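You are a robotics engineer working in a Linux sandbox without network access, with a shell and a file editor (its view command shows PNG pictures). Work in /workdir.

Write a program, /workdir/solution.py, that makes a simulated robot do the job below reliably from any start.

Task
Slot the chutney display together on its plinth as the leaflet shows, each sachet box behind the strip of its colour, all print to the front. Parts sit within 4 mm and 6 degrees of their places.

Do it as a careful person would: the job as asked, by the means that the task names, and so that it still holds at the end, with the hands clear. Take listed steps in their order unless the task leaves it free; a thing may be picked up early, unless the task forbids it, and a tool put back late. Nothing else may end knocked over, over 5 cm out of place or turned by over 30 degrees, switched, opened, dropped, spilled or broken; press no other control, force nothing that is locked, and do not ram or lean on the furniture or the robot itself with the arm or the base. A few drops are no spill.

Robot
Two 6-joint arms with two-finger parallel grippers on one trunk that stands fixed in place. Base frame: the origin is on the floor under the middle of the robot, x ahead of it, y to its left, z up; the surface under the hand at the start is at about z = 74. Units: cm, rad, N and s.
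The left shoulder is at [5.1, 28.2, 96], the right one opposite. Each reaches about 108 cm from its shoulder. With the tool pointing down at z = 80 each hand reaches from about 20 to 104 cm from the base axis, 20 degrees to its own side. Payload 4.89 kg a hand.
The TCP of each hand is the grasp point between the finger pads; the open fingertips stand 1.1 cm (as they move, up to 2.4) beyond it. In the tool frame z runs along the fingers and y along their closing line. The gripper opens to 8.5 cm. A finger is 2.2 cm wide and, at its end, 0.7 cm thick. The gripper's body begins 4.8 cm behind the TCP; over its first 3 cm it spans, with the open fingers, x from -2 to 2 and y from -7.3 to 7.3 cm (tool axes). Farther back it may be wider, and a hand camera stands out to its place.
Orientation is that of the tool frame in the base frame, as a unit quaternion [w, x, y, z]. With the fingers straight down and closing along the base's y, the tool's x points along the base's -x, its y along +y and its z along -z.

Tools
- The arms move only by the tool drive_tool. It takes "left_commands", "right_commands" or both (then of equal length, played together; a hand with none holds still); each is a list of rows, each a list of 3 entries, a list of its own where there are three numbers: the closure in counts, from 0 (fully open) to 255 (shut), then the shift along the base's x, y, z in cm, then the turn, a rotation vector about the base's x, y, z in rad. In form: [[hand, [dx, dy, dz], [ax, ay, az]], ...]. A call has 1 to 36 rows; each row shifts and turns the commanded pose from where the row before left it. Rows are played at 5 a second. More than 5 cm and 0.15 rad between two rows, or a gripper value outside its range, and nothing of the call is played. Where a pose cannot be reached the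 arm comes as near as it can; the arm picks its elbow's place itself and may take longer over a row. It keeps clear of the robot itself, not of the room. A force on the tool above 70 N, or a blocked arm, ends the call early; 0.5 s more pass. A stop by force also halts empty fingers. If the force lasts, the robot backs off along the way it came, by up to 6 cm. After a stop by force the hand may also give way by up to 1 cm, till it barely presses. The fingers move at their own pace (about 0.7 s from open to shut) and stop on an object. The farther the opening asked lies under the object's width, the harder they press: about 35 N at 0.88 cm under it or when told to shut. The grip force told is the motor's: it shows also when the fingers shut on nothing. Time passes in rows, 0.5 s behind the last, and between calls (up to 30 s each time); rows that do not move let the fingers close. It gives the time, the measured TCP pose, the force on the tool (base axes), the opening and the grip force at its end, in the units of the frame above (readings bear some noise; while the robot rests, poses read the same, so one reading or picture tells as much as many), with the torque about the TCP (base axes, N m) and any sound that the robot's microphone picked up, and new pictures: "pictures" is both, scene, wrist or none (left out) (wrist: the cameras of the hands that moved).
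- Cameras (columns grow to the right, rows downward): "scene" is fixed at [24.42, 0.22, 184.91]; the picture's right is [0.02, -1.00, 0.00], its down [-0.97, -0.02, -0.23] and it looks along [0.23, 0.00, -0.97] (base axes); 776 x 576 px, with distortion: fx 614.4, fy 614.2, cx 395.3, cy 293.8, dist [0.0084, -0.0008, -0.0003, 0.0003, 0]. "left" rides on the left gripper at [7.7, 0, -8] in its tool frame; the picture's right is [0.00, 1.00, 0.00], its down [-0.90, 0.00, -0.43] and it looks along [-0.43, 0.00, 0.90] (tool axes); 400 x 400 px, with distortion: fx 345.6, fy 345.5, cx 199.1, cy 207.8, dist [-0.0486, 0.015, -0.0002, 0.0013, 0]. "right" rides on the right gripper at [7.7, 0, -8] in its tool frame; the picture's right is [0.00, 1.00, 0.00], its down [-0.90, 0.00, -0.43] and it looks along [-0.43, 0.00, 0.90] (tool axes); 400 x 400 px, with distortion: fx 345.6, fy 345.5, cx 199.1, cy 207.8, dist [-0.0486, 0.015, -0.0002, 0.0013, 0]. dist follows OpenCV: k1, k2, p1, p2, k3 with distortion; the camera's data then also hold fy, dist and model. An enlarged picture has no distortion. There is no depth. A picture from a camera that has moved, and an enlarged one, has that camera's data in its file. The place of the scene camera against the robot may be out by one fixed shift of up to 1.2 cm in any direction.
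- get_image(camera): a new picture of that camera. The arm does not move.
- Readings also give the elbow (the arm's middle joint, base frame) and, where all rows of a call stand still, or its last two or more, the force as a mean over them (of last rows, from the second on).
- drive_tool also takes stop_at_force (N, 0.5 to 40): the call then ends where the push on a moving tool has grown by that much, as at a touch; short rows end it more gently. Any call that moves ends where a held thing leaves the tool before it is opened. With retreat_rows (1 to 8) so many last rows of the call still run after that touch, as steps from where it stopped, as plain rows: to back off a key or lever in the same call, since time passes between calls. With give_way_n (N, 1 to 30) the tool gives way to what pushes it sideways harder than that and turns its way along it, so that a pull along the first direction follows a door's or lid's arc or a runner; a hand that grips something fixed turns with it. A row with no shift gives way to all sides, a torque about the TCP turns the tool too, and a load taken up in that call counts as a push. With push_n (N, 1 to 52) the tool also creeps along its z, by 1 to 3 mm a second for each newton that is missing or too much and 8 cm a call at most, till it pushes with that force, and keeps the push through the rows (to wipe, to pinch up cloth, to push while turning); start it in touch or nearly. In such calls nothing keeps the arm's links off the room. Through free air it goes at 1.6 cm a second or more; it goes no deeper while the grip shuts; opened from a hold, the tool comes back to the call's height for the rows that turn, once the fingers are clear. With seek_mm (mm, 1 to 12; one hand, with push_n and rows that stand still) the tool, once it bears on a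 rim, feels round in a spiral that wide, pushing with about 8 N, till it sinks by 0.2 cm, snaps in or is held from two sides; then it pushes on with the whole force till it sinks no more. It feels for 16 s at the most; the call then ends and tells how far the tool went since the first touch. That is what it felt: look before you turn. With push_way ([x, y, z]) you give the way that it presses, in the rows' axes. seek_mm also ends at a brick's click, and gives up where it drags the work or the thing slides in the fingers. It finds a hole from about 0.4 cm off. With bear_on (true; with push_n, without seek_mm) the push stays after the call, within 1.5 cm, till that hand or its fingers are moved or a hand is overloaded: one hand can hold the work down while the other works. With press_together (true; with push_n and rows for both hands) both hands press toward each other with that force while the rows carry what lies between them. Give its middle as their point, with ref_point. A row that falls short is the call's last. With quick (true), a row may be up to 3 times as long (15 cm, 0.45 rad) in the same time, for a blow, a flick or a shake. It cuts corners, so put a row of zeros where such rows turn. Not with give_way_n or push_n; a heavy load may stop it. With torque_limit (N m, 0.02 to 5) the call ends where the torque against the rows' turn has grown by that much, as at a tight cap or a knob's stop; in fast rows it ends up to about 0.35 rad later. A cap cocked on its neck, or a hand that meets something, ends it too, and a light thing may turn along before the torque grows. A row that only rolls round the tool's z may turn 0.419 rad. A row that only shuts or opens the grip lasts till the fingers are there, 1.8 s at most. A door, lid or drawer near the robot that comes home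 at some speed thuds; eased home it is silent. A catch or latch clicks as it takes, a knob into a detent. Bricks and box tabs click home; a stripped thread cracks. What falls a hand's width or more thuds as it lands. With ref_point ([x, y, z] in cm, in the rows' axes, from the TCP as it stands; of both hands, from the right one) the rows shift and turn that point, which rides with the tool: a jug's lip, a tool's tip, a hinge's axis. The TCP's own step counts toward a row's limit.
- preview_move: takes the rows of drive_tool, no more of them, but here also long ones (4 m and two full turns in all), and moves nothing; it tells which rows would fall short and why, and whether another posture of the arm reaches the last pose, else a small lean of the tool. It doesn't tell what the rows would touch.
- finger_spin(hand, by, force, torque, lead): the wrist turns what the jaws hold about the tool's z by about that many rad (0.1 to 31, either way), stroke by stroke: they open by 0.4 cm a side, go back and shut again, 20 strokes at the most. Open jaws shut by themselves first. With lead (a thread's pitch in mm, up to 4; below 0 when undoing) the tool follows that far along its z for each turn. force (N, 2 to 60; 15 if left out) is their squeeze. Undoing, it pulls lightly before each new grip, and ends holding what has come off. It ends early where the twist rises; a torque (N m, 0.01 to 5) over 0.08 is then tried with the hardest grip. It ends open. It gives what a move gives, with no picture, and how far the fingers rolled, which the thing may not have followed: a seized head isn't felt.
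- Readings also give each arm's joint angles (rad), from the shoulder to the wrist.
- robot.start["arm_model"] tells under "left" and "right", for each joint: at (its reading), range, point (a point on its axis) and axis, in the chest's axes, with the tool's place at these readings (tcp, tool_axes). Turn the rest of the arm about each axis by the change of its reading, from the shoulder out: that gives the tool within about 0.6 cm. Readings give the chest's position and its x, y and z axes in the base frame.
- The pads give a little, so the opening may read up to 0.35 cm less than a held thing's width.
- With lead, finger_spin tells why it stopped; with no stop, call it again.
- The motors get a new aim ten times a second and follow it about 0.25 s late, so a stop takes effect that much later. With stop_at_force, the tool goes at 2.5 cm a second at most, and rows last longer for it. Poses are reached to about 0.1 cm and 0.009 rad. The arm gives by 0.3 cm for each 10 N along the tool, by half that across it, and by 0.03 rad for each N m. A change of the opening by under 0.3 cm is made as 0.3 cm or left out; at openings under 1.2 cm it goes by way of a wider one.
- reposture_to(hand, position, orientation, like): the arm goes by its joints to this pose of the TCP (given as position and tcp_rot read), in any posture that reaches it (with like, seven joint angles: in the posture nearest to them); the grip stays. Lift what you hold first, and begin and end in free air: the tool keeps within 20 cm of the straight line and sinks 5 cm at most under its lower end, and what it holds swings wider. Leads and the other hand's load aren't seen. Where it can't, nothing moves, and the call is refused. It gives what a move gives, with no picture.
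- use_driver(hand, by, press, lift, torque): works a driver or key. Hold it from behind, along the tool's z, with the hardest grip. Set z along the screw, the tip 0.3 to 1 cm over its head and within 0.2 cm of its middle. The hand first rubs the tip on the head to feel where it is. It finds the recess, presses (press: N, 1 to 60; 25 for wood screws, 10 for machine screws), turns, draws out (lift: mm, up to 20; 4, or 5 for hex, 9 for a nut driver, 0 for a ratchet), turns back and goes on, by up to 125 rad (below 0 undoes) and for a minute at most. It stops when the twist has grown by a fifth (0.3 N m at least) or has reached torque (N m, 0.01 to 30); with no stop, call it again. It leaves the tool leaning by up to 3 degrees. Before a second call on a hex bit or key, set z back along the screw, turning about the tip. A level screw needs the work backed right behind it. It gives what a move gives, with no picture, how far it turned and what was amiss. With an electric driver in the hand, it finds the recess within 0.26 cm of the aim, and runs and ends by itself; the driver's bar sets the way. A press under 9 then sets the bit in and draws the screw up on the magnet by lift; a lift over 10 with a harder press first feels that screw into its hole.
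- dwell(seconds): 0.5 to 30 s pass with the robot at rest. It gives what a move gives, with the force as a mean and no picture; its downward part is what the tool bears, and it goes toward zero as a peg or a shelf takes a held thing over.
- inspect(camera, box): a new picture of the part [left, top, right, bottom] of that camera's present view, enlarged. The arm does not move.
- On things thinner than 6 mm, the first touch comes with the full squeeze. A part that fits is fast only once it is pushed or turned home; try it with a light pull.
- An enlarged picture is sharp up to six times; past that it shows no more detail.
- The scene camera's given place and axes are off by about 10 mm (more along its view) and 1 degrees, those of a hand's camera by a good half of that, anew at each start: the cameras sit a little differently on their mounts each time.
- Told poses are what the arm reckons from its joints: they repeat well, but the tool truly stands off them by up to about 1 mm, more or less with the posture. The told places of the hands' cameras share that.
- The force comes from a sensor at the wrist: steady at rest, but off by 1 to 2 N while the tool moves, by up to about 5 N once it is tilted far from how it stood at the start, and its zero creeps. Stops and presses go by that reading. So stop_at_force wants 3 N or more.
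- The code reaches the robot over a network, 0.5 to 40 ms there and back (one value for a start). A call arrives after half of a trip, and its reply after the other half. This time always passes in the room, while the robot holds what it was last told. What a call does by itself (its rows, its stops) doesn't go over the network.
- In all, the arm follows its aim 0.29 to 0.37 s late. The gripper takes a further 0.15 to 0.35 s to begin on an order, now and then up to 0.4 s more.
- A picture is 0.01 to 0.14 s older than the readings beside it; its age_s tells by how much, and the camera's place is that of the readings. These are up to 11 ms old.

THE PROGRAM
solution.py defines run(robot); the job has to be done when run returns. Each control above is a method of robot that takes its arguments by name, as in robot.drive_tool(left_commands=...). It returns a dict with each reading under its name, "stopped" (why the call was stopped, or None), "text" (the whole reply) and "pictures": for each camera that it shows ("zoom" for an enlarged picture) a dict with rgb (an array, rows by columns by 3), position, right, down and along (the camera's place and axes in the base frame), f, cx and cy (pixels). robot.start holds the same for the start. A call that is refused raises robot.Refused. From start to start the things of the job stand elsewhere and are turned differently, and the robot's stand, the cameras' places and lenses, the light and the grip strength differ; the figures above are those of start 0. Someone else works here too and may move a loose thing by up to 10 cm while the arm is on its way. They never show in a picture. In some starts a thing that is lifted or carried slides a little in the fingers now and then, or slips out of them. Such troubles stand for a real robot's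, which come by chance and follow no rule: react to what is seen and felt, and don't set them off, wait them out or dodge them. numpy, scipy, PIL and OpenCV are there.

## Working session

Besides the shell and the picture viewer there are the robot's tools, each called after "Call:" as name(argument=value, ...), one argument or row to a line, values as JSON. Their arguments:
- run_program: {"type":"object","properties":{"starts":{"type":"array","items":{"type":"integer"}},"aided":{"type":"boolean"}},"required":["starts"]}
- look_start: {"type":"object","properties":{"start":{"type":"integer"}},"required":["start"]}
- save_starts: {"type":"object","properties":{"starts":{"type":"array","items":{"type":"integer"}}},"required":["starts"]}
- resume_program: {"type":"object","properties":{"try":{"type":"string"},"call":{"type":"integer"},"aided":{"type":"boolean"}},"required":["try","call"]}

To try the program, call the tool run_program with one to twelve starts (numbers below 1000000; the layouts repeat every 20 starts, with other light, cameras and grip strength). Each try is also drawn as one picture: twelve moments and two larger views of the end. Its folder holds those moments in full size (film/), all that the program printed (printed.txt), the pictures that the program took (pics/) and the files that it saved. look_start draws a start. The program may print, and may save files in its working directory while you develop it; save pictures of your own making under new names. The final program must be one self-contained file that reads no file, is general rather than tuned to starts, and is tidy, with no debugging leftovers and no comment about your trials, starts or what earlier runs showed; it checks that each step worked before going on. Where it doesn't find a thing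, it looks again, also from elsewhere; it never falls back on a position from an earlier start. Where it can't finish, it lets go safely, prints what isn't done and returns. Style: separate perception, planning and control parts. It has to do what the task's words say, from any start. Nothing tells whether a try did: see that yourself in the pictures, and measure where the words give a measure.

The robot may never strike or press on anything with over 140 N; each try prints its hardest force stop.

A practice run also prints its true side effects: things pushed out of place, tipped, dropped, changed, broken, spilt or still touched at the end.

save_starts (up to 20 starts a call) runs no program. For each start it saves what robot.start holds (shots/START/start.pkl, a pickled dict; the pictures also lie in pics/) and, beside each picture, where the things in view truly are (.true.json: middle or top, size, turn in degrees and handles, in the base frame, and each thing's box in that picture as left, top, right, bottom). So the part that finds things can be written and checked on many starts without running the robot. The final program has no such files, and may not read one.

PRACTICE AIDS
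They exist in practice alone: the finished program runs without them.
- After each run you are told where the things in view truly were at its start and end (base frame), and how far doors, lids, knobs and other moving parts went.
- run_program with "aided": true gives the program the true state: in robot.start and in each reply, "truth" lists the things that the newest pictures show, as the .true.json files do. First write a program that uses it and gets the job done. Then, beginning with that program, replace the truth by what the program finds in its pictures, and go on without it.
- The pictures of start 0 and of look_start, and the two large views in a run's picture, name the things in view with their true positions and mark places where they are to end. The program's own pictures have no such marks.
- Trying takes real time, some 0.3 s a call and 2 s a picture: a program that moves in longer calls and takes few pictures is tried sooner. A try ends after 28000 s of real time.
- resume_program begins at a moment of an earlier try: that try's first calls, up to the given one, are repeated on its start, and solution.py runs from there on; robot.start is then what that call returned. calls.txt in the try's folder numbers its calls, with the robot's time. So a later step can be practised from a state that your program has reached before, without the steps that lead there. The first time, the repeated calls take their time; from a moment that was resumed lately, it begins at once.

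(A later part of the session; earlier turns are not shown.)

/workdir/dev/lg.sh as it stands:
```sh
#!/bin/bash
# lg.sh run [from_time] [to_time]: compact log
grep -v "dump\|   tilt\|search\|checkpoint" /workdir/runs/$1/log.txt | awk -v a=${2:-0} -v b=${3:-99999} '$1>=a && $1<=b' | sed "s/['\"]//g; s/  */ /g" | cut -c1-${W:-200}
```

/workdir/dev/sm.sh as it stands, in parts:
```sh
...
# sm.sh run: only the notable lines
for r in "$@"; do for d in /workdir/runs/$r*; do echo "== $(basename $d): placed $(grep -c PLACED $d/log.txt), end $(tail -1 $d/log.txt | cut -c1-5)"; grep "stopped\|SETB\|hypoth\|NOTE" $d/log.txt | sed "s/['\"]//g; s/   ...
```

```bash
cd /workdir && f(){ W=210 dev/lg.sh $1 $2 $3 | grep -v "hypoth\|print (.*$^\|support" | sed 's/view .*//; s/the force on the tool changed by as mu[a-z]*//; s/(right hand)//; s/(left hand)//; s/stopped in row//; s/; the comma[a-z]*//; s/plinth \[.*//; s/ribs .*//' | cut -c1-150; echo; }; f 025_start13 655 690;  f 025_start13 815 835; f 025_start13 910 945; f 025_start15 485 560
```

```text
 657 lifted True [ 0.5 0.4 -2.1] 2.69
 671 display 0.88 cover 1.00 ERR rel [-0.06 0.08 -0.04] yaw -0.9 tilt 0 
 671 line up green box [ 0.06 0.08 -0.59 | 0.11 -0.02 0.06] 
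 674 display 0.87 cover 1.00 ERR rel [-0.1 0.07 0.04] yaw -0.9 tilt 1 
 674 line up green box [-0.04 -0.16 0.09 | -0.58 -0.53 0.07] 
 681 lowered green box 0.03 [-0.4, 0.0, 2.2] [-0.03, 0.01, -0.01]
 681 display 0.88 cover 1.00 ERR rel [-0.16 0. 0.16] yaw -0.9 tilt 0 
 681 seated? [ 0.05 0.01 0.21 | -0.10 -1.07 0.07]
 681 NOTE again
 685 display 0.89 cover 1.00 ERR rel [-0.14 0.12 0.01] yaw -0.9 tilt 0 
 685 line up green box [ 0.01 0.02 -0.14 | -0.07 -0.23 0.15] 

 818 gripped 2.69 6.9 [0.4, 0.8, -0.6]
 820 lifted True [ 0.1 0. -1.8] 2.69
 835 display 0.89 cover 1.00 ERR rel [-0.07 0.08 0.01] yaw -0.2 tilt 0 
 835 line up green box [ 0.00 -0.01 0.16 | 0.01 -0.87 -0.15] 

 914 inspect purple [ 67.54 -26.95 76.59] yaw -89.9 tilt 0.1 True 1 1
 914 print (0.18015873015873016, np.True_)
 920 grasp purple [ 67.43 -26.9 76.66] yaw -89.9 tilt 0.1 opening 3.9 room 3.11 [90.11 0.03 0.08]
 926 gripped 2.69 5.2 [1.1, 0.7, -0.3]
 929 lifted True [-0.4 -0.2 -1.9] 2.69
 935 display 0.87 cover 1.00 ERR rel [-0.03 0.04 0.06] yaw -1.0 tilt 0 
 935 line up purple box [ 0.07 -0.03 0.20 | 0.12 -0.74 -0.03] 
 942 lowered purple box 0.08 [0.9, 0.7, 2.1] [-0.09, 0.06, 0.01]
 942 display 0.86 cover 1.00 ERR rel [0.14 0.03 0.15] yaw -1.2 tilt 0 
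 942 seated? [ 0.26 -0.03 0.20 | -0.10 -2.17 -0.16]
 942 NOTE again

 485 slide [ 0.00 0.03 0.00 | 0.16 -1.27 0.20]
 489 left stopped:  8 :  [60.35, 27.29, 88.1] [0.9, 0.3, 0.0] 0.47
 489 put down 0.25 1.44 [0.9 0.3 0. ]
 493 slide [ 0.01 0.02 -0.08 | 0.28 0.24 0.00]
 498 left stopped:  8 :  [59.87, 27.29, 88.1] [0.7, 0.7, 0.6] 0.47
 498 put down -0.25 1.53 [0.7 0.7 0.6]
 501 slide [-0.02 0.00 -0.45 | -0.08 0.00 0.08]
 506 left stopped:  10 :  [60.2, 27.38, 87.38] [1.1, 1.0, 1.0] 0.5
 506 put down 0 1.17 [1.1 1. 1. ]
 512 slide [ 0.00 -0.00 -0.10 | 0.46 3.84 -0.03]
 518 put down 0 0.13 [ 0.1 -0.3 2.4]
 531 inspect green [50.27 28.86 77.52] yaw -100.9 tilt 0.3 True 2 2
 531 print (0.2873015873015873, np.True_)
 531 SETBACK green strip no grasp of it has room and is in reach
 531 at [(left, array([ 44.85, 30.12, 100.7 ]), 8.5), (right, array([ 39.08, -19.17, 107.66]), 8.53)]
 538 inspect red [55.2 27.9 81.03] yaw -100.7 tilt 0.2 True 2 2
 538 print (0.1984126984126984, np.True_)
 545 grasp red [55.13 27.84 81.07] yaw -100.8 tilt 0.3 opening 2.7 room 3.19 [79.23 -0.12 -0.29]
 552 gripped 0.5 30.0 [0.4, 0.6, -0.3]
 554 lifted True [ 0. -0.1 -0.5] 0.5
 559 slide [-0.15 0.01 0.72 | -0.09 -0.11 -0.05]
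```

```bash
cd /workdir && f(){ W=210 dev/lg.sh $1 $2 $3 | grep -v "hypoth\|print (.*$^\|support" | sed 's/view .*//; s/the force on the tool changed by as mu[a-z]*//; s/(right hand)//; s/(left hand)//; s/stopped in row//; s/; the comma[a-z]*//; s/plinth \[.*//; s/ribs .*//' | cut -c1-150; echo; }; f 025_start15 438 485; f 025_start15 558 570; grep -c "put down" runs/02[0-5]*/log.txt | grep -v ":0" | tr '\n' ' '; grep "dump" runs/025_start13/log.txt | awk '$1>=935 && $1<=942';  grep "dump" runs/025_start15/log.txt | awk '$1>=435 && $1<=450'
```

```text
 438 inspect red [55.18 28.27 81. ] yaw 79.4 tilt 0.0 True 2 2
 438 print (0.21031746031746032, np.False_)
 445 grasp red [55.21 28.23 81.06] yaw -100.4 tilt 0.1 opening 2.7 room 4.63 [-100.42 0.01 -0.13]
 451 gripped 0.5 30.2 [1.2, 1.0, 0.6]
 454 lifted True [ 0. 0.6 -1.1] 0.5
 459 slide [ 0.00 0.00 -0.07 | 0.51 0.94 -0.07]
 464 left stopped:  10 :  [60.07, 27.4, 87.34] [0.6, 1.0, 0.8] 0.5
 464 put down 0 0.75 [0.6 1. 0.8]
 468 slide [-0.00 0.03 0.09 | 0.16 -2.06 0.16]
 472 left stopped:  10 :  [60.28, 27.25, 88.1] [1.3, 1.0, 0.4] 0.47
 472 put down 0.12 1.36 [1.3 1. 0.4]
 476 slide [ 0.01 0.02 -0.04 | 0.31 -0.57 -0.05]
 481 left stopped:  8 :  [59.97, 27.26, 88.09] [0.5, 0.9, 0.9] 0.47
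 481 put down -0.12 1.48 [0.5 0.9 0.9]
 485 slide [ 0.00 0.03 0.00 | 0.16 -1.27 0.20]

 559 slide [-0.15 0.01 0.72 | -0.09 -0.11 -0.05]
 564 put down 0 -0.04 [-0.6 0.3 -0.2]

runs/021_start4/log.txt:1 runs/021_start5/log.txt:1 runs/021_start6/log.txt:1 runs/022_start0/log.txt:1 runs/022_start2/log.txt:16 runs/022_start7/log.txt:2 runs/022_start8/log.txt:6 runs/022_start9/log.txt:1 runs/024_start6/log.txt:1 runs/025_start12/log.txt:3 runs/025_start13/log.txt:8 runs/025_start14/log.txt:1 runs/025_start15/log.txt:8   935    dump 92 measure
  942    dump 93 measure
  438    dump 40 refit
  445    dump 41 refit
```

```bash
cd /workdir && python3 -c "
import cv2,numpy as np
a=[cv2.imread('runs/025_start13/d%03d.jpg'%k) for k in (93,)]
cv2.imwrite('/tmp/a.jpg',np.vstack(a))"; grep -h "seated? \|PLACED" runs/025_start1[2-5]/log.txt runs/022_start[02789]/log.txt | grep -B1 "box" | grep -v "^--" | awk '{$1=""; printf "%s%s", $0, (NR%2?" ":"\n")}' | sed 's/  */ /g' | cut -c1-140
```

```text
 seated? [ 0.07 0.00 0.10 | -0.07 -0.31 -0.10] PLACED orange box [ 0.07 -0.03 0.02 | -0.36 0.04 -0.13]
 seated? [-0.04 0.11 0.13 | 0.82 -0.52 0.04] PLACED green box [-0.04 0.04 0.02 | -0.05 -0.28 -0.09]
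 seated? [ 0.11 0.00 0.16 | 0.21 -0.45 -0.31] PLACED purple box [ 0.00 -0.05 0.03 | -0.53 0.06 -0.19]
 seated? [ 0.06 -0.04 0.16 | -0.08 -0.86 0.07] PLACED orange box [ 0.04 -0.14 0.05 | -0.50 -0.12 0.05]
 seated? [-0.13 0.16 0.08 | -0.34 0.05 0.10] PLACED green box [-0.08 0.24 0.02 | 0.55 -0.18 -0.26]
 seated? [-0.09 -0.09 0.14 | -0.02 -0.54 -0.23] PLACED orange box [ 0.00 -0.07 0.02 | -0.22 -0.28 -0.21]
 seated? [-0.14 0.04 0.14 | 0.60 0.75 0.44] PLACED green box [-0.12 -0.02 0.02 | -0.28 0.09 0.66]
 seated? [-0.15 0.03 0.17 | 0.24 -0.79 0.05] PLACED purple box [-0.18 -0.05 -0.02 | -1.25 0.14 0.23]
 seated? [ 0.01 0.09 0.11 | 0.86 -0.32 0.14] PLACED orange box [-0.01 -0.09 0.03 | -1.06 -0.09 0.20]
 seated? [ 0.04 0.13 0.08 | 0.59 -0.14 0.34] PLACED green box [ 0.07 0.00 0.01 | -0.94 -0.12 0.15]
 seated? [ 0.02 0.02 0.15 | 0.37 -0.70 -0.26] PLACED purple box [-0.08 -0.09 0.02 | -0.99 0.19 0.10]
 seated? [-0.08 0.12 0.01 | 0.33 -0.45 0.10] PLACED orange box [-0.12 0.00 -0.01 | -0.55 0.03 0.24]
 seated? [-0.06 -0.05 0.09 | 0.23 -1.19 0.21] PLACED green box [-0.12 -0.10 -0.00 | -0.25 -0.08 0.17]
 seated? [-0.08 0.01 0.08 | 0.12 -0.68 0.21] PLACED purple box [-0.16 -0.04 0.04 | -0.32 -0.06 0.17]
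 seated? [ 0.05 -0.03 0.05 | 0.28 -0.22 -0.15] PLACED orange box [-0.03 -0.11 0.05 | -0.03 -0.18 -0.09]
 seated? [-0.04 0.09 0.15 | 0.37 -0.83 -0.23] PLACED green box [-0.03 0.02 0.04 | -0.13 -0.28 -0.32]
 seated? [ 0.05 0.02 0.14 | 0.52 -0.77 -0.51] PLACED purple box [ 0.02 -0.21 0.03 | -1.70 -0.09 -0.41]
 seated? [ 0.04 0.07 0.12 | 1.62 -0.35 0.09] PLACED orange box [-0.00 -0.10 0.05 | -0.42 -0.08 0.00]
 seated? [ 0.04 0.07 0.11 | 0.69 0.55 0.16] PLACED green box [ 0.05 -0.03 0.03 | -0.28 0.30 0.22]
 seated? [-0.05 -0.06 0.11 | 1.34 -0.33 0.08] PLACED purple box [-0.08 -0.25 0.03 | -1.17 -0.23 0.07]
 seated? [ 0.03 0.04 0.07 | 0.45 -0.56 0.18] PLACED orange box [ 0.02 -0.06 -0.01 | -0.53 -0.03 0.12]
 seated? [-0.04 0.03 0.07 | -0.02 -0.51 -0.01] PLACED green box [-0.03 -0.03 -0.00 | -0.42 -0.07 -0.07]
 seated? [ 0.03 0.07 0.06 | 0.28 -0.33 -0.32] PLACED purple box [ 0.01 0.03 -0.00 | -0.34 -0.05 -0.27]
 seated? [ 0.01 0.02 -0.01 | 0.06 0.27 -0.02] PLACED orange box [-0.02 -0.06 0.01 | -0.45 -0.02 -0.01]
 seated? [ 0.06 0.11 0.10 | 0.64 -0.37 -0.16] PLACED green box [ 0.04 -0.01 0.00 | -0.79 -0.07 -0.39]
 seated? [ 0.02 -0.13 0.11 | -0.02 -0.52 0.59] PLACED purple box [ 0.02 -0.20 -0.01 | -1.11 -0.02 0.21]
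```

View /tmp/a.jpg

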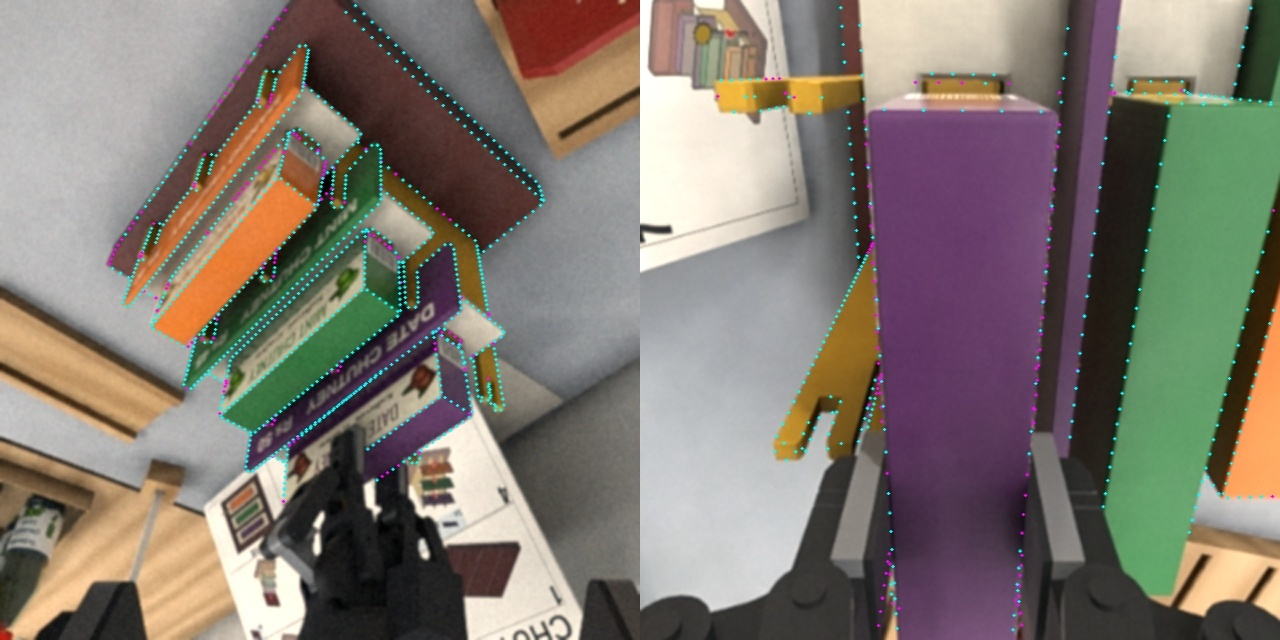

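```bash
cd /workdir && wc -l src/*.py dev/*.py && cat src/00_head.py src/10_geometry.py src/20_kit.py
```

```text
    20 src/00_head.py
   190 src/10_geometry.py
   142 src/20_kit.py
   551 src/30_perception.py
   176 src/40_planning.py
   153 src/50_control.py
   479 src/60_job.py
    22 dev/cal1.py
    19 dev/cal2.py
    17 dev/data.py
     5 dev/ed.py
     9 dev/exp_flag.py
    48 dev/explore_base.py
    16 dev/geo1.py
    23 dev/geo2.py
    13 dev/geo3.py
    13 dev/mont.py
    19 dev/rect.py
    32 dev/snap.py
  1678 dev/sol.py
     9 dev/t1.py
     8 dev/t2.py
    69 dev/tail.py
    17 dev/tb.py
     5 dev/tcal.py
    22 dev/tr.py
    16 dev/ts.py
    27 dev/ts2.py
    44 dev/util.py
  3842 total
"""Slots the chutney display together on its plinth.

The file has these parts:
  geometry    rigid transforms and extruded solids
  kit         the shapes of the parts, and their places as the leaflet shows them
  perception  finding parts in the hand cameras' pictures and fitting their edges
  planning    grasps, viewpoints and routes
  control     the two arms
  job         the leaflet's steps, each of them checked

Lengths are in cm, angles in rad and forces in N. A pose is a 4 x 4 matrix.
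"""
import contextlib
import functools
import itertools
from dataclasses import dataclass

import cv2
import numpy as np
from scipy.spatial.transform import Rotation


# ======================================================================================
# Geometry
# ======================================================================================

UP = np.array([0.0, 0.0, 1.0])


def unit(vector):
    return np.asarray(vector, float) / np.linalg.norm(vector)


def wrap(angle):
    return (angle + np.pi) % (2 * np.pi) - np.pi


def pose(position=(0, 0, 0), turn=(0, 0, 0)):
    """The pose with this position and this rotation vector."""
    T = np.eye(4)
    T[:3, :3] = Rotation.from_rotvec(turn).as_matrix()
    T[:3, 3] = position
    return T


def pose_from_axes(position, x, y, z):
    T = np.eye(4)
    T[:3] = np.column_stack([x, y, z, position])
    return T


def upright(x, y, z, yaw=0.0):
    return pose((x, y, z), (0, 0, yaw))


def inverse(T):
    inv = np.eye(4)
    inv[:3, :3] = T[:3, :3].T
    inv[:3, 3] = -T[:3, :3].T @ T[:3, 3]
    return inv


def apply(T, points):
    return np.asarray(points, float) @ T[:3, :3].T + T[:3, 3]


def turn_of(T):
    return Rotation.from_matrix(T[:3, :3]).as_rotvec()


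def yaw_of(T):
    return np.arctan2(T[1, 0], T[0, 0])


def lean_of(T):
    return np.arccos(np.clip(T[2, 2], -1, 1))


def shifted(T, shift):
    """The pose moved along the base's axes."""
    return pose(shift) @ T


def raised(T, height):
    return shifted(T, height * UP)


def difference(A, B):
    """Shift and turn that lead from pose A to pose B, in A's axes."""
    D = inverse(A) @ B
    return np.r_[D[:3, 3], turn_of(D)]


def rectangle(a0, a1, b0, b1):
    return [(a0, b0), (a1, b0), (a1, b1), (a0, b1)]


class Prism:
    """A flat outline, extruded along one axis from low to high.

    The outline's two coordinates are the other two axes, in their order.
    """

    CELL = 0.04
    SKIN = 0.2  # what is this near to a point does not hide it

    def __init__(self, outline, axis, low, high):
        self.axis, self.low, self.high = axis, low, high
        self.plane = [k for k in range(3) if k != axis]
        ring = np.array(outline, float)
        self.ring = ring if cv2.contourArea(ring.astype(np.float32), oriented=True) > 0 else ring[::-1]
        self.origin = ring.min(0)
        self.lower = self._lift(self.origin, low)
        self.upper = self._lift(ring.max(0), high)
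        cells = np.round((ring - self.origin) / self.CELL).astype(np.int32)
        mask = np.zeros(cells.max(0)[::-1] + 1, np.uint8)
        cv2.fillPoly(mask, [cells], 1)
        self.mask = cv2.erode(mask, np.ones((5, 5), np.uint8), borderValue=0).astype(bool)

    def _lift(self, flat, level):
        point = np.zeros(3)
        point[self.plane] = flat
        point[self.axis] = level
        return point

    def edges(self):
        """Yields each edge's two ends and the outward normals of the faces that meet there."""
        cap = self._lift((0, 0), 1)
        sides = np.roll(self.ring, -1, axis=0) - self.ring
        normals = [self._lift(unit((b, -a)), 0) for a, b in sides]
        for k, (corner, side) in enumerate(zip(self.ring, sides)):
            for level, normal in ((self.low, -cap), (self.high, cap)):
                yield self._lift(corner, level), self._lift(corner + side, level), normal, normals[k]
            yield self._lift(corner, self.low), self._lift(corner, self.high), normals[k - 1], normals[k]

    def hides(self, points, eye):
        """For each point, whether the solid lies between it and the eye."""
        rays = eye - points
        rays[np.abs(rays) < 1e-9] = 1e-9
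        t0 = (self.lower + self.CELL - points) / rays
        t1 = (self.upper - self.CELL - points) / rays
        enter = np.maximum(np.minimum(t0, t1).max(1), self.SKIN / np.linalg.norm(rays, axis=1))
        leave = np.minimum(np.maximum(t0, t1).min(1), 1)
        hidden = leave > enter
        if hidden.any():
            t = enter[hidden, None] + (leave - enter)[hidden, None] * np.linspace(0, 1, 24)
            along = points[hidden, None] + t[..., None] * rays[hidden, None]
            cells = np.round((along[..., self.plane] - self.origin) / self.CELL).astype(int)
            hidden[hidden] = self.mask[cells[..., 1], cells[..., 0]].any(1)
        return hidden

    def distance(self, points):
        """How far each point lies outside the solid; 0 for points within it."""
        flat, ring = points[:, self.plane], self.ring
        sides = np.roll(ring, -1, axis=0) - ring
        offsets = flat[:, None] - ring
        share = np.clip((offsets * sides).sum(2) / (sides ** 2).sum(1), 0, 1)
        across = np.linalg.norm(offsets - share[..., None] * sides, axis=2).min(1)
        cells = np.clip(np.round((flat - self.origin) / self.CELL).astype(int), 0, np.array(self.mask.shape[::-1]) - 1)
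        across[self.mask[cells[:, 1], cells[:, 0]]] = 0
        level = points[:, self.axis]
        return np.hypot(across, np.maximum(0, np.maximum(self.low - level, level - self.high)))


class Shape:
    """Prisms, with points strung along their edges.

    marks are further edges on their faces. paint tells, from x, y and z, where the part surely shows
    its colour; the anchor is such a point near the top. print_area is the printed rectangle
    (x and z ranges) of the face towards -y.
    """

    def __init__(self, prisms, spacing=0.5, marks=(), paint=lambda x, y, z: z > -1, anchor=None, print_area=None):
        self.prisms, self.paint, self.print_area = prisms, paint, print_area
        self.lower = np.min([prism.lower for prism in prisms], axis=0)
        self.upper = np.max([prism.upper for prism in prisms], axis=0)
        self.centre = (self.lower + self.upper) / 2
        self.radius = np.linalg.norm(self.upper - self.centre)
        self.thickness = min((prism.upper - prism.lower).min() for prism in prisms)
        self.corners = np.array(list(itertools.product(*zip(self.lower, self.upper))))
        self.anchor = np.array(anchor or (*self.centre[:2], self.upper[2]), float)
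        rows = []
        for a, b, first, second in itertools.chain(marks, *(prism.edges() for prism in prisms)):
            length = np.linalg.norm(b - a)
            if length > 0.3:
                count = max(1, round(length / spacing))
                for k in range(count):
                    rows.append((a + (b - a) * (k + 0.5) / count, (b - a) / length, first, second))
        self.points, self.tangents, self.first, self.second = np.array(rows).transpose(1, 0, 2)
        self.painted = paint(*self.points.T)

    def hides(self, points, eye):
        return np.any([prism.hides(points, eye) for prism in self.prisms], axis=0)

    def distance(self, points):
        return np.min([prism.distance(points) for prism in self.prisms], axis=0)


def block(x, y, z):
    """A cuboid, given by its ranges along the three axes."""
    return Prism(rectangle(*x, *y), 2, *z)


def gap(first, at, second, other_at):
    """The least distance between two shapes at these poses."""
    T = inverse(other_at) @ at
    apart = np.linalg.norm(apply(T, first.centre) - second.centre) - first.radius - second.radius
    if apart > 3:
        return apart
    return min(second.distance(apply(T, first.points)).min(), first.distance(apply(inverse(T), second.points)).min())


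# ======================================================================================
# The kit
# ======================================================================================
# A part's frame has its origin in the middle of its foot, x along its length and z up.
# Print faces -y. So in the plinth's frame x runs to the onlooker's right and y to the back.

BOARD = 0.5                      # thickness of ribs, treads, strips and header
SLOT, CHAMFER = 0.6, 0.12        # of the grooves, notches and holes that take them
PLINTH_TOP = 2.5
GROOVE_FLOOR = 0.5
RIB_PLACES = (-7.5, 0.0, 7.5)    # along the plinth's x
STEP_FRONTS = (-9.9, -3.9, 2.1)  # along a rib
STEP_HEIGHTS = (5.9, 10.4, 14.9)
NOTCH_BEHIND, NOTCH_DEPTH = 0.9, 1.5
TAB_BEHIND = 3.6
POST_MIDDLE, POST_TOP, POST_NOTCH_DEPTH = 9.0, 18.9, 2.0
STRIP_SLOT, HEADER_SLOT = 2.1, 2.0
FLAG_HOLE = (12.0, -6.0)
STAND_PITCH = 5.0                # between the slots of the stand in which the boards come


def notch(middle, level, depth):
    """A stretch of outline with a notch whose mouth is chamfered; depth is signed."""
    left, right, inner = middle - SLOT / 2, middle + SLOT / 2, level + np.sign(depth) * CHAMFER
    return [(left - CHAMFER, level), (left, inner), (left, level + depth),
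            (right, level + depth), (right, inner), (right + CHAMFER, level)]


def rib_shape():
    outline = [(9.9, 0), (-9.9, 0)]
    for front, height in zip(STEP_FRONTS, STEP_HEIGHTS):
        tab = front + TAB_BEHIND
        outline += [(front, height)] + notch(front + NOTCH_BEHIND, height, -NOTCH_DEPTH)
        outline += [(tab - 0.9, height), (tab - 0.9, height + 0.35), (tab - 0.75, height + 0.5),
                    (tab + 0.75, height + 0.5), (tab + 0.9, height + 0.35), (tab + 0.9, height),
                    (front + 6, height)]
    outline += [(8.1, POST_TOP)] + notch(POST_MIDDLE, POST_TOP, -POST_NOTCH_DEPTH) + [(9.9, POST_TOP)]
    return Shape([Prism(outline, 1, -BOARD / 2, BOARD / 2)], anchor=(4.2, 0, 14.6))


def slotted_shape(height, slot, print_from, corner=0.0):
    outline = [(-10.5, 0)] + [p for x in RIB_PLACES for p in notch(x, 0, slot)] + [(10.5, 0)]
    if corner:
        outline += [(10.5, height - corner), (10.5 - corner, height),
                    (corner - 10.5, height), (-10.5, height - corner)]
    else:
        outline += [(10.5, height), (-10.5, height)]
    return Shape([Prism(outline, 1, -BOARD / 2, BOARD / 2)], print_area=(-8.5, 8.5, print_from, height - 0.7))


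def throats(holes, top):
    """The edges that show of chamfered holes in a level face. Each hole is (x, y, width, length)."""
    rings = [rectangle(x - width / 2, x + width / 2, y - length / 2, y + length / 2) for x, y, width, length in holes]
    return [(np.r_[ring[k - 1], top - CHAMFER], np.r_[ring[k], top - CHAMFER], UP, UP)
            for ring in rings for k in range(4)]


def tread_shape():
    marks = throats([(x, 0, SLOT, 1.9) for x in RIB_PLACES], BOARD)
    return Shape([block((-10, 10), (-2.3, 2.3), (0, BOARD))], marks=marks, anchor=(1.5, 0, BOARD))


def box_shape(depth):
    carton = block((-7.5, 7.5), (-depth / 2, depth / 2), (0, 5.6))
    return Shape([carton], paint=lambda x, y, z: z > 5.5, print_area=(-6.5, 6.5, 2.5, 5.0))


def plinth_shape():
    marks = throats([(x, 0, SLOT, 19.9) for x in RIB_PLACES] + [(*FLAG_HOLE, 0.9, 0.9)], PLINTH_TOP)
    return Shape([block((-13.5, 13.5), (-10.8, 10.8), (0, PLINTH_TOP))], 0.7, marks,
                 paint=lambda x, y, z: z > 2, anchor=(2, 0, PLINTH_TOP))


def flag_shape():
    angles = np.arange(24) * np.pi / 12
    radii = np.where(np.arange(24) % 2, 2.7, 3.4)
    star = np.column_stack([radii * np.sin(angles), 18.0 + radii * np.cos(angles)])
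    return Shape([Prism(star, 1, -0.7, -0.4), block((-0.4, 0.4), (-0.4, 0.4), (0, 18.4))],
                 paint=lambda x, y, z: y < -0.41,
                 anchor=(0, -0.55, 20.2), print_area=(-1.8, 1.8, 17.0, 19.0))


PLINTH = plinth_shape()
RIB = rib_shape()
TREAD = tread_shape()
STRIP = slotted_shape(6.0, STRIP_SLOT, print_from=3.0)
HEADER = slotted_shape(13.0, HEADER_SLOT, print_from=7.0, corner=1.5)
BOX = box_shape(2.8)
SQUEEZED_BOX = box_shape(2.58)  # the carton gives in the grip
FLAG = flag_shape()


@dataclass(frozen=True, eq=False)
class Kind:
    """What is common to parts of one shape, and how they are handled."""
    shape: Shape
    rest: float       # height of its foot over the table where it is stored
    sunk: float       # how much of it a holder or its own shadow hides there
    grip: tuple       # where the fingertips go; a negative x is mirrored to the side away from the camera
    width: float      # between the pads
    squeeze: float    # how far under that width the fingers are sent
    slack: float      # and how far over it to let go
    entry: float      # how high over its place it may first touch the display
    push: float       # the force at which setting it down is stopped


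RIBS = Kind(RIB, 0.6, 1.5, (3.3, 0, 11.6), BOARD, BOARD, 0.9, 2.0, 12)
TREADS = Kind(TREAD, 1.4, 0.0, (-2.2, 0, -0.4), 4.6, 0.45, 0.9, 0.6, 9)
STRIPS = Kind(STRIP, 0.6, 1.5, (0, 0, 4.55), BOARD, BOARD, 0.9, 3.6, 10)
BOXES = Kind(BOX, 0.0, 0.1, (0, 0, 3.9), 2.8, 0.35, 0.4, 2.3, 5)
HEADERS = Kind(HEADER, 0.6, 1.5, (0, 0, 9.7), BOARD, BOARD, 0.9, 4.0, 10)
FLAGS = Kind(FLAG, 0.55, 2.5, (0, -0.15, 15.8), 1.1, 0.9, 2.2, 2.0, 8)


@dataclass(frozen=True, eq=False)
class Part:
    name: str
    kind: Kind
    colour: str
    place: np.ndarray  # in the plinth's frame


def leaflet_steps():
    """The parts in the leaflet's order."""
    tiers = [(name, colour, front, GROOVE_FLOOR + height) for name, colour, front, height
             in zip(("lowest", "middle", "top"), ("orange", "green", "purple"), STEP_FRONTS, STEP_HEIGHTS)]
    parts = [Part(f"{name} rib", RIBS, "gold", upright(x, 0, GROOVE_FLOOR, np.pi / 2))
             for name, x in zip(("left", "middle", "right"), RIB_PLACES)]
    parts += [Part(f"{name} tread", TREADS, "cream", upright(0, y + TAB_BEHIND, z)) for name, _, y, z in tiers]
    parts += [Part(f"{colour} strip", STRIPS, colour, upright(0, y + NOTCH_BEHIND, z - NOTCH_DEPTH - STRIP_SLOT))
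              for _, colour, y, z in tiers]
    parts += [Part(f"{colour} box", BOXES, colour, upright(0, y + TAB_BEHIND, z + BOARD)) for _, colour, y, z in tiers]
    header_foot = GROOVE_FLOOR + POST_TOP - POST_NOTCH_DEPTH - HEADER_SLOT
    parts.append(Part("header", HEADERS, "red", upright(0, POST_MIDDLE, header_foot)))
    parts.append(Part("flag", FLAGS, "yellow", upright(*FLAG_HOLE, GROOVE_FLOOR)))
    return parts


PARTS = leaflet_steps()
HALF_TURN = upright(0, 0, 0, np.pi)
```

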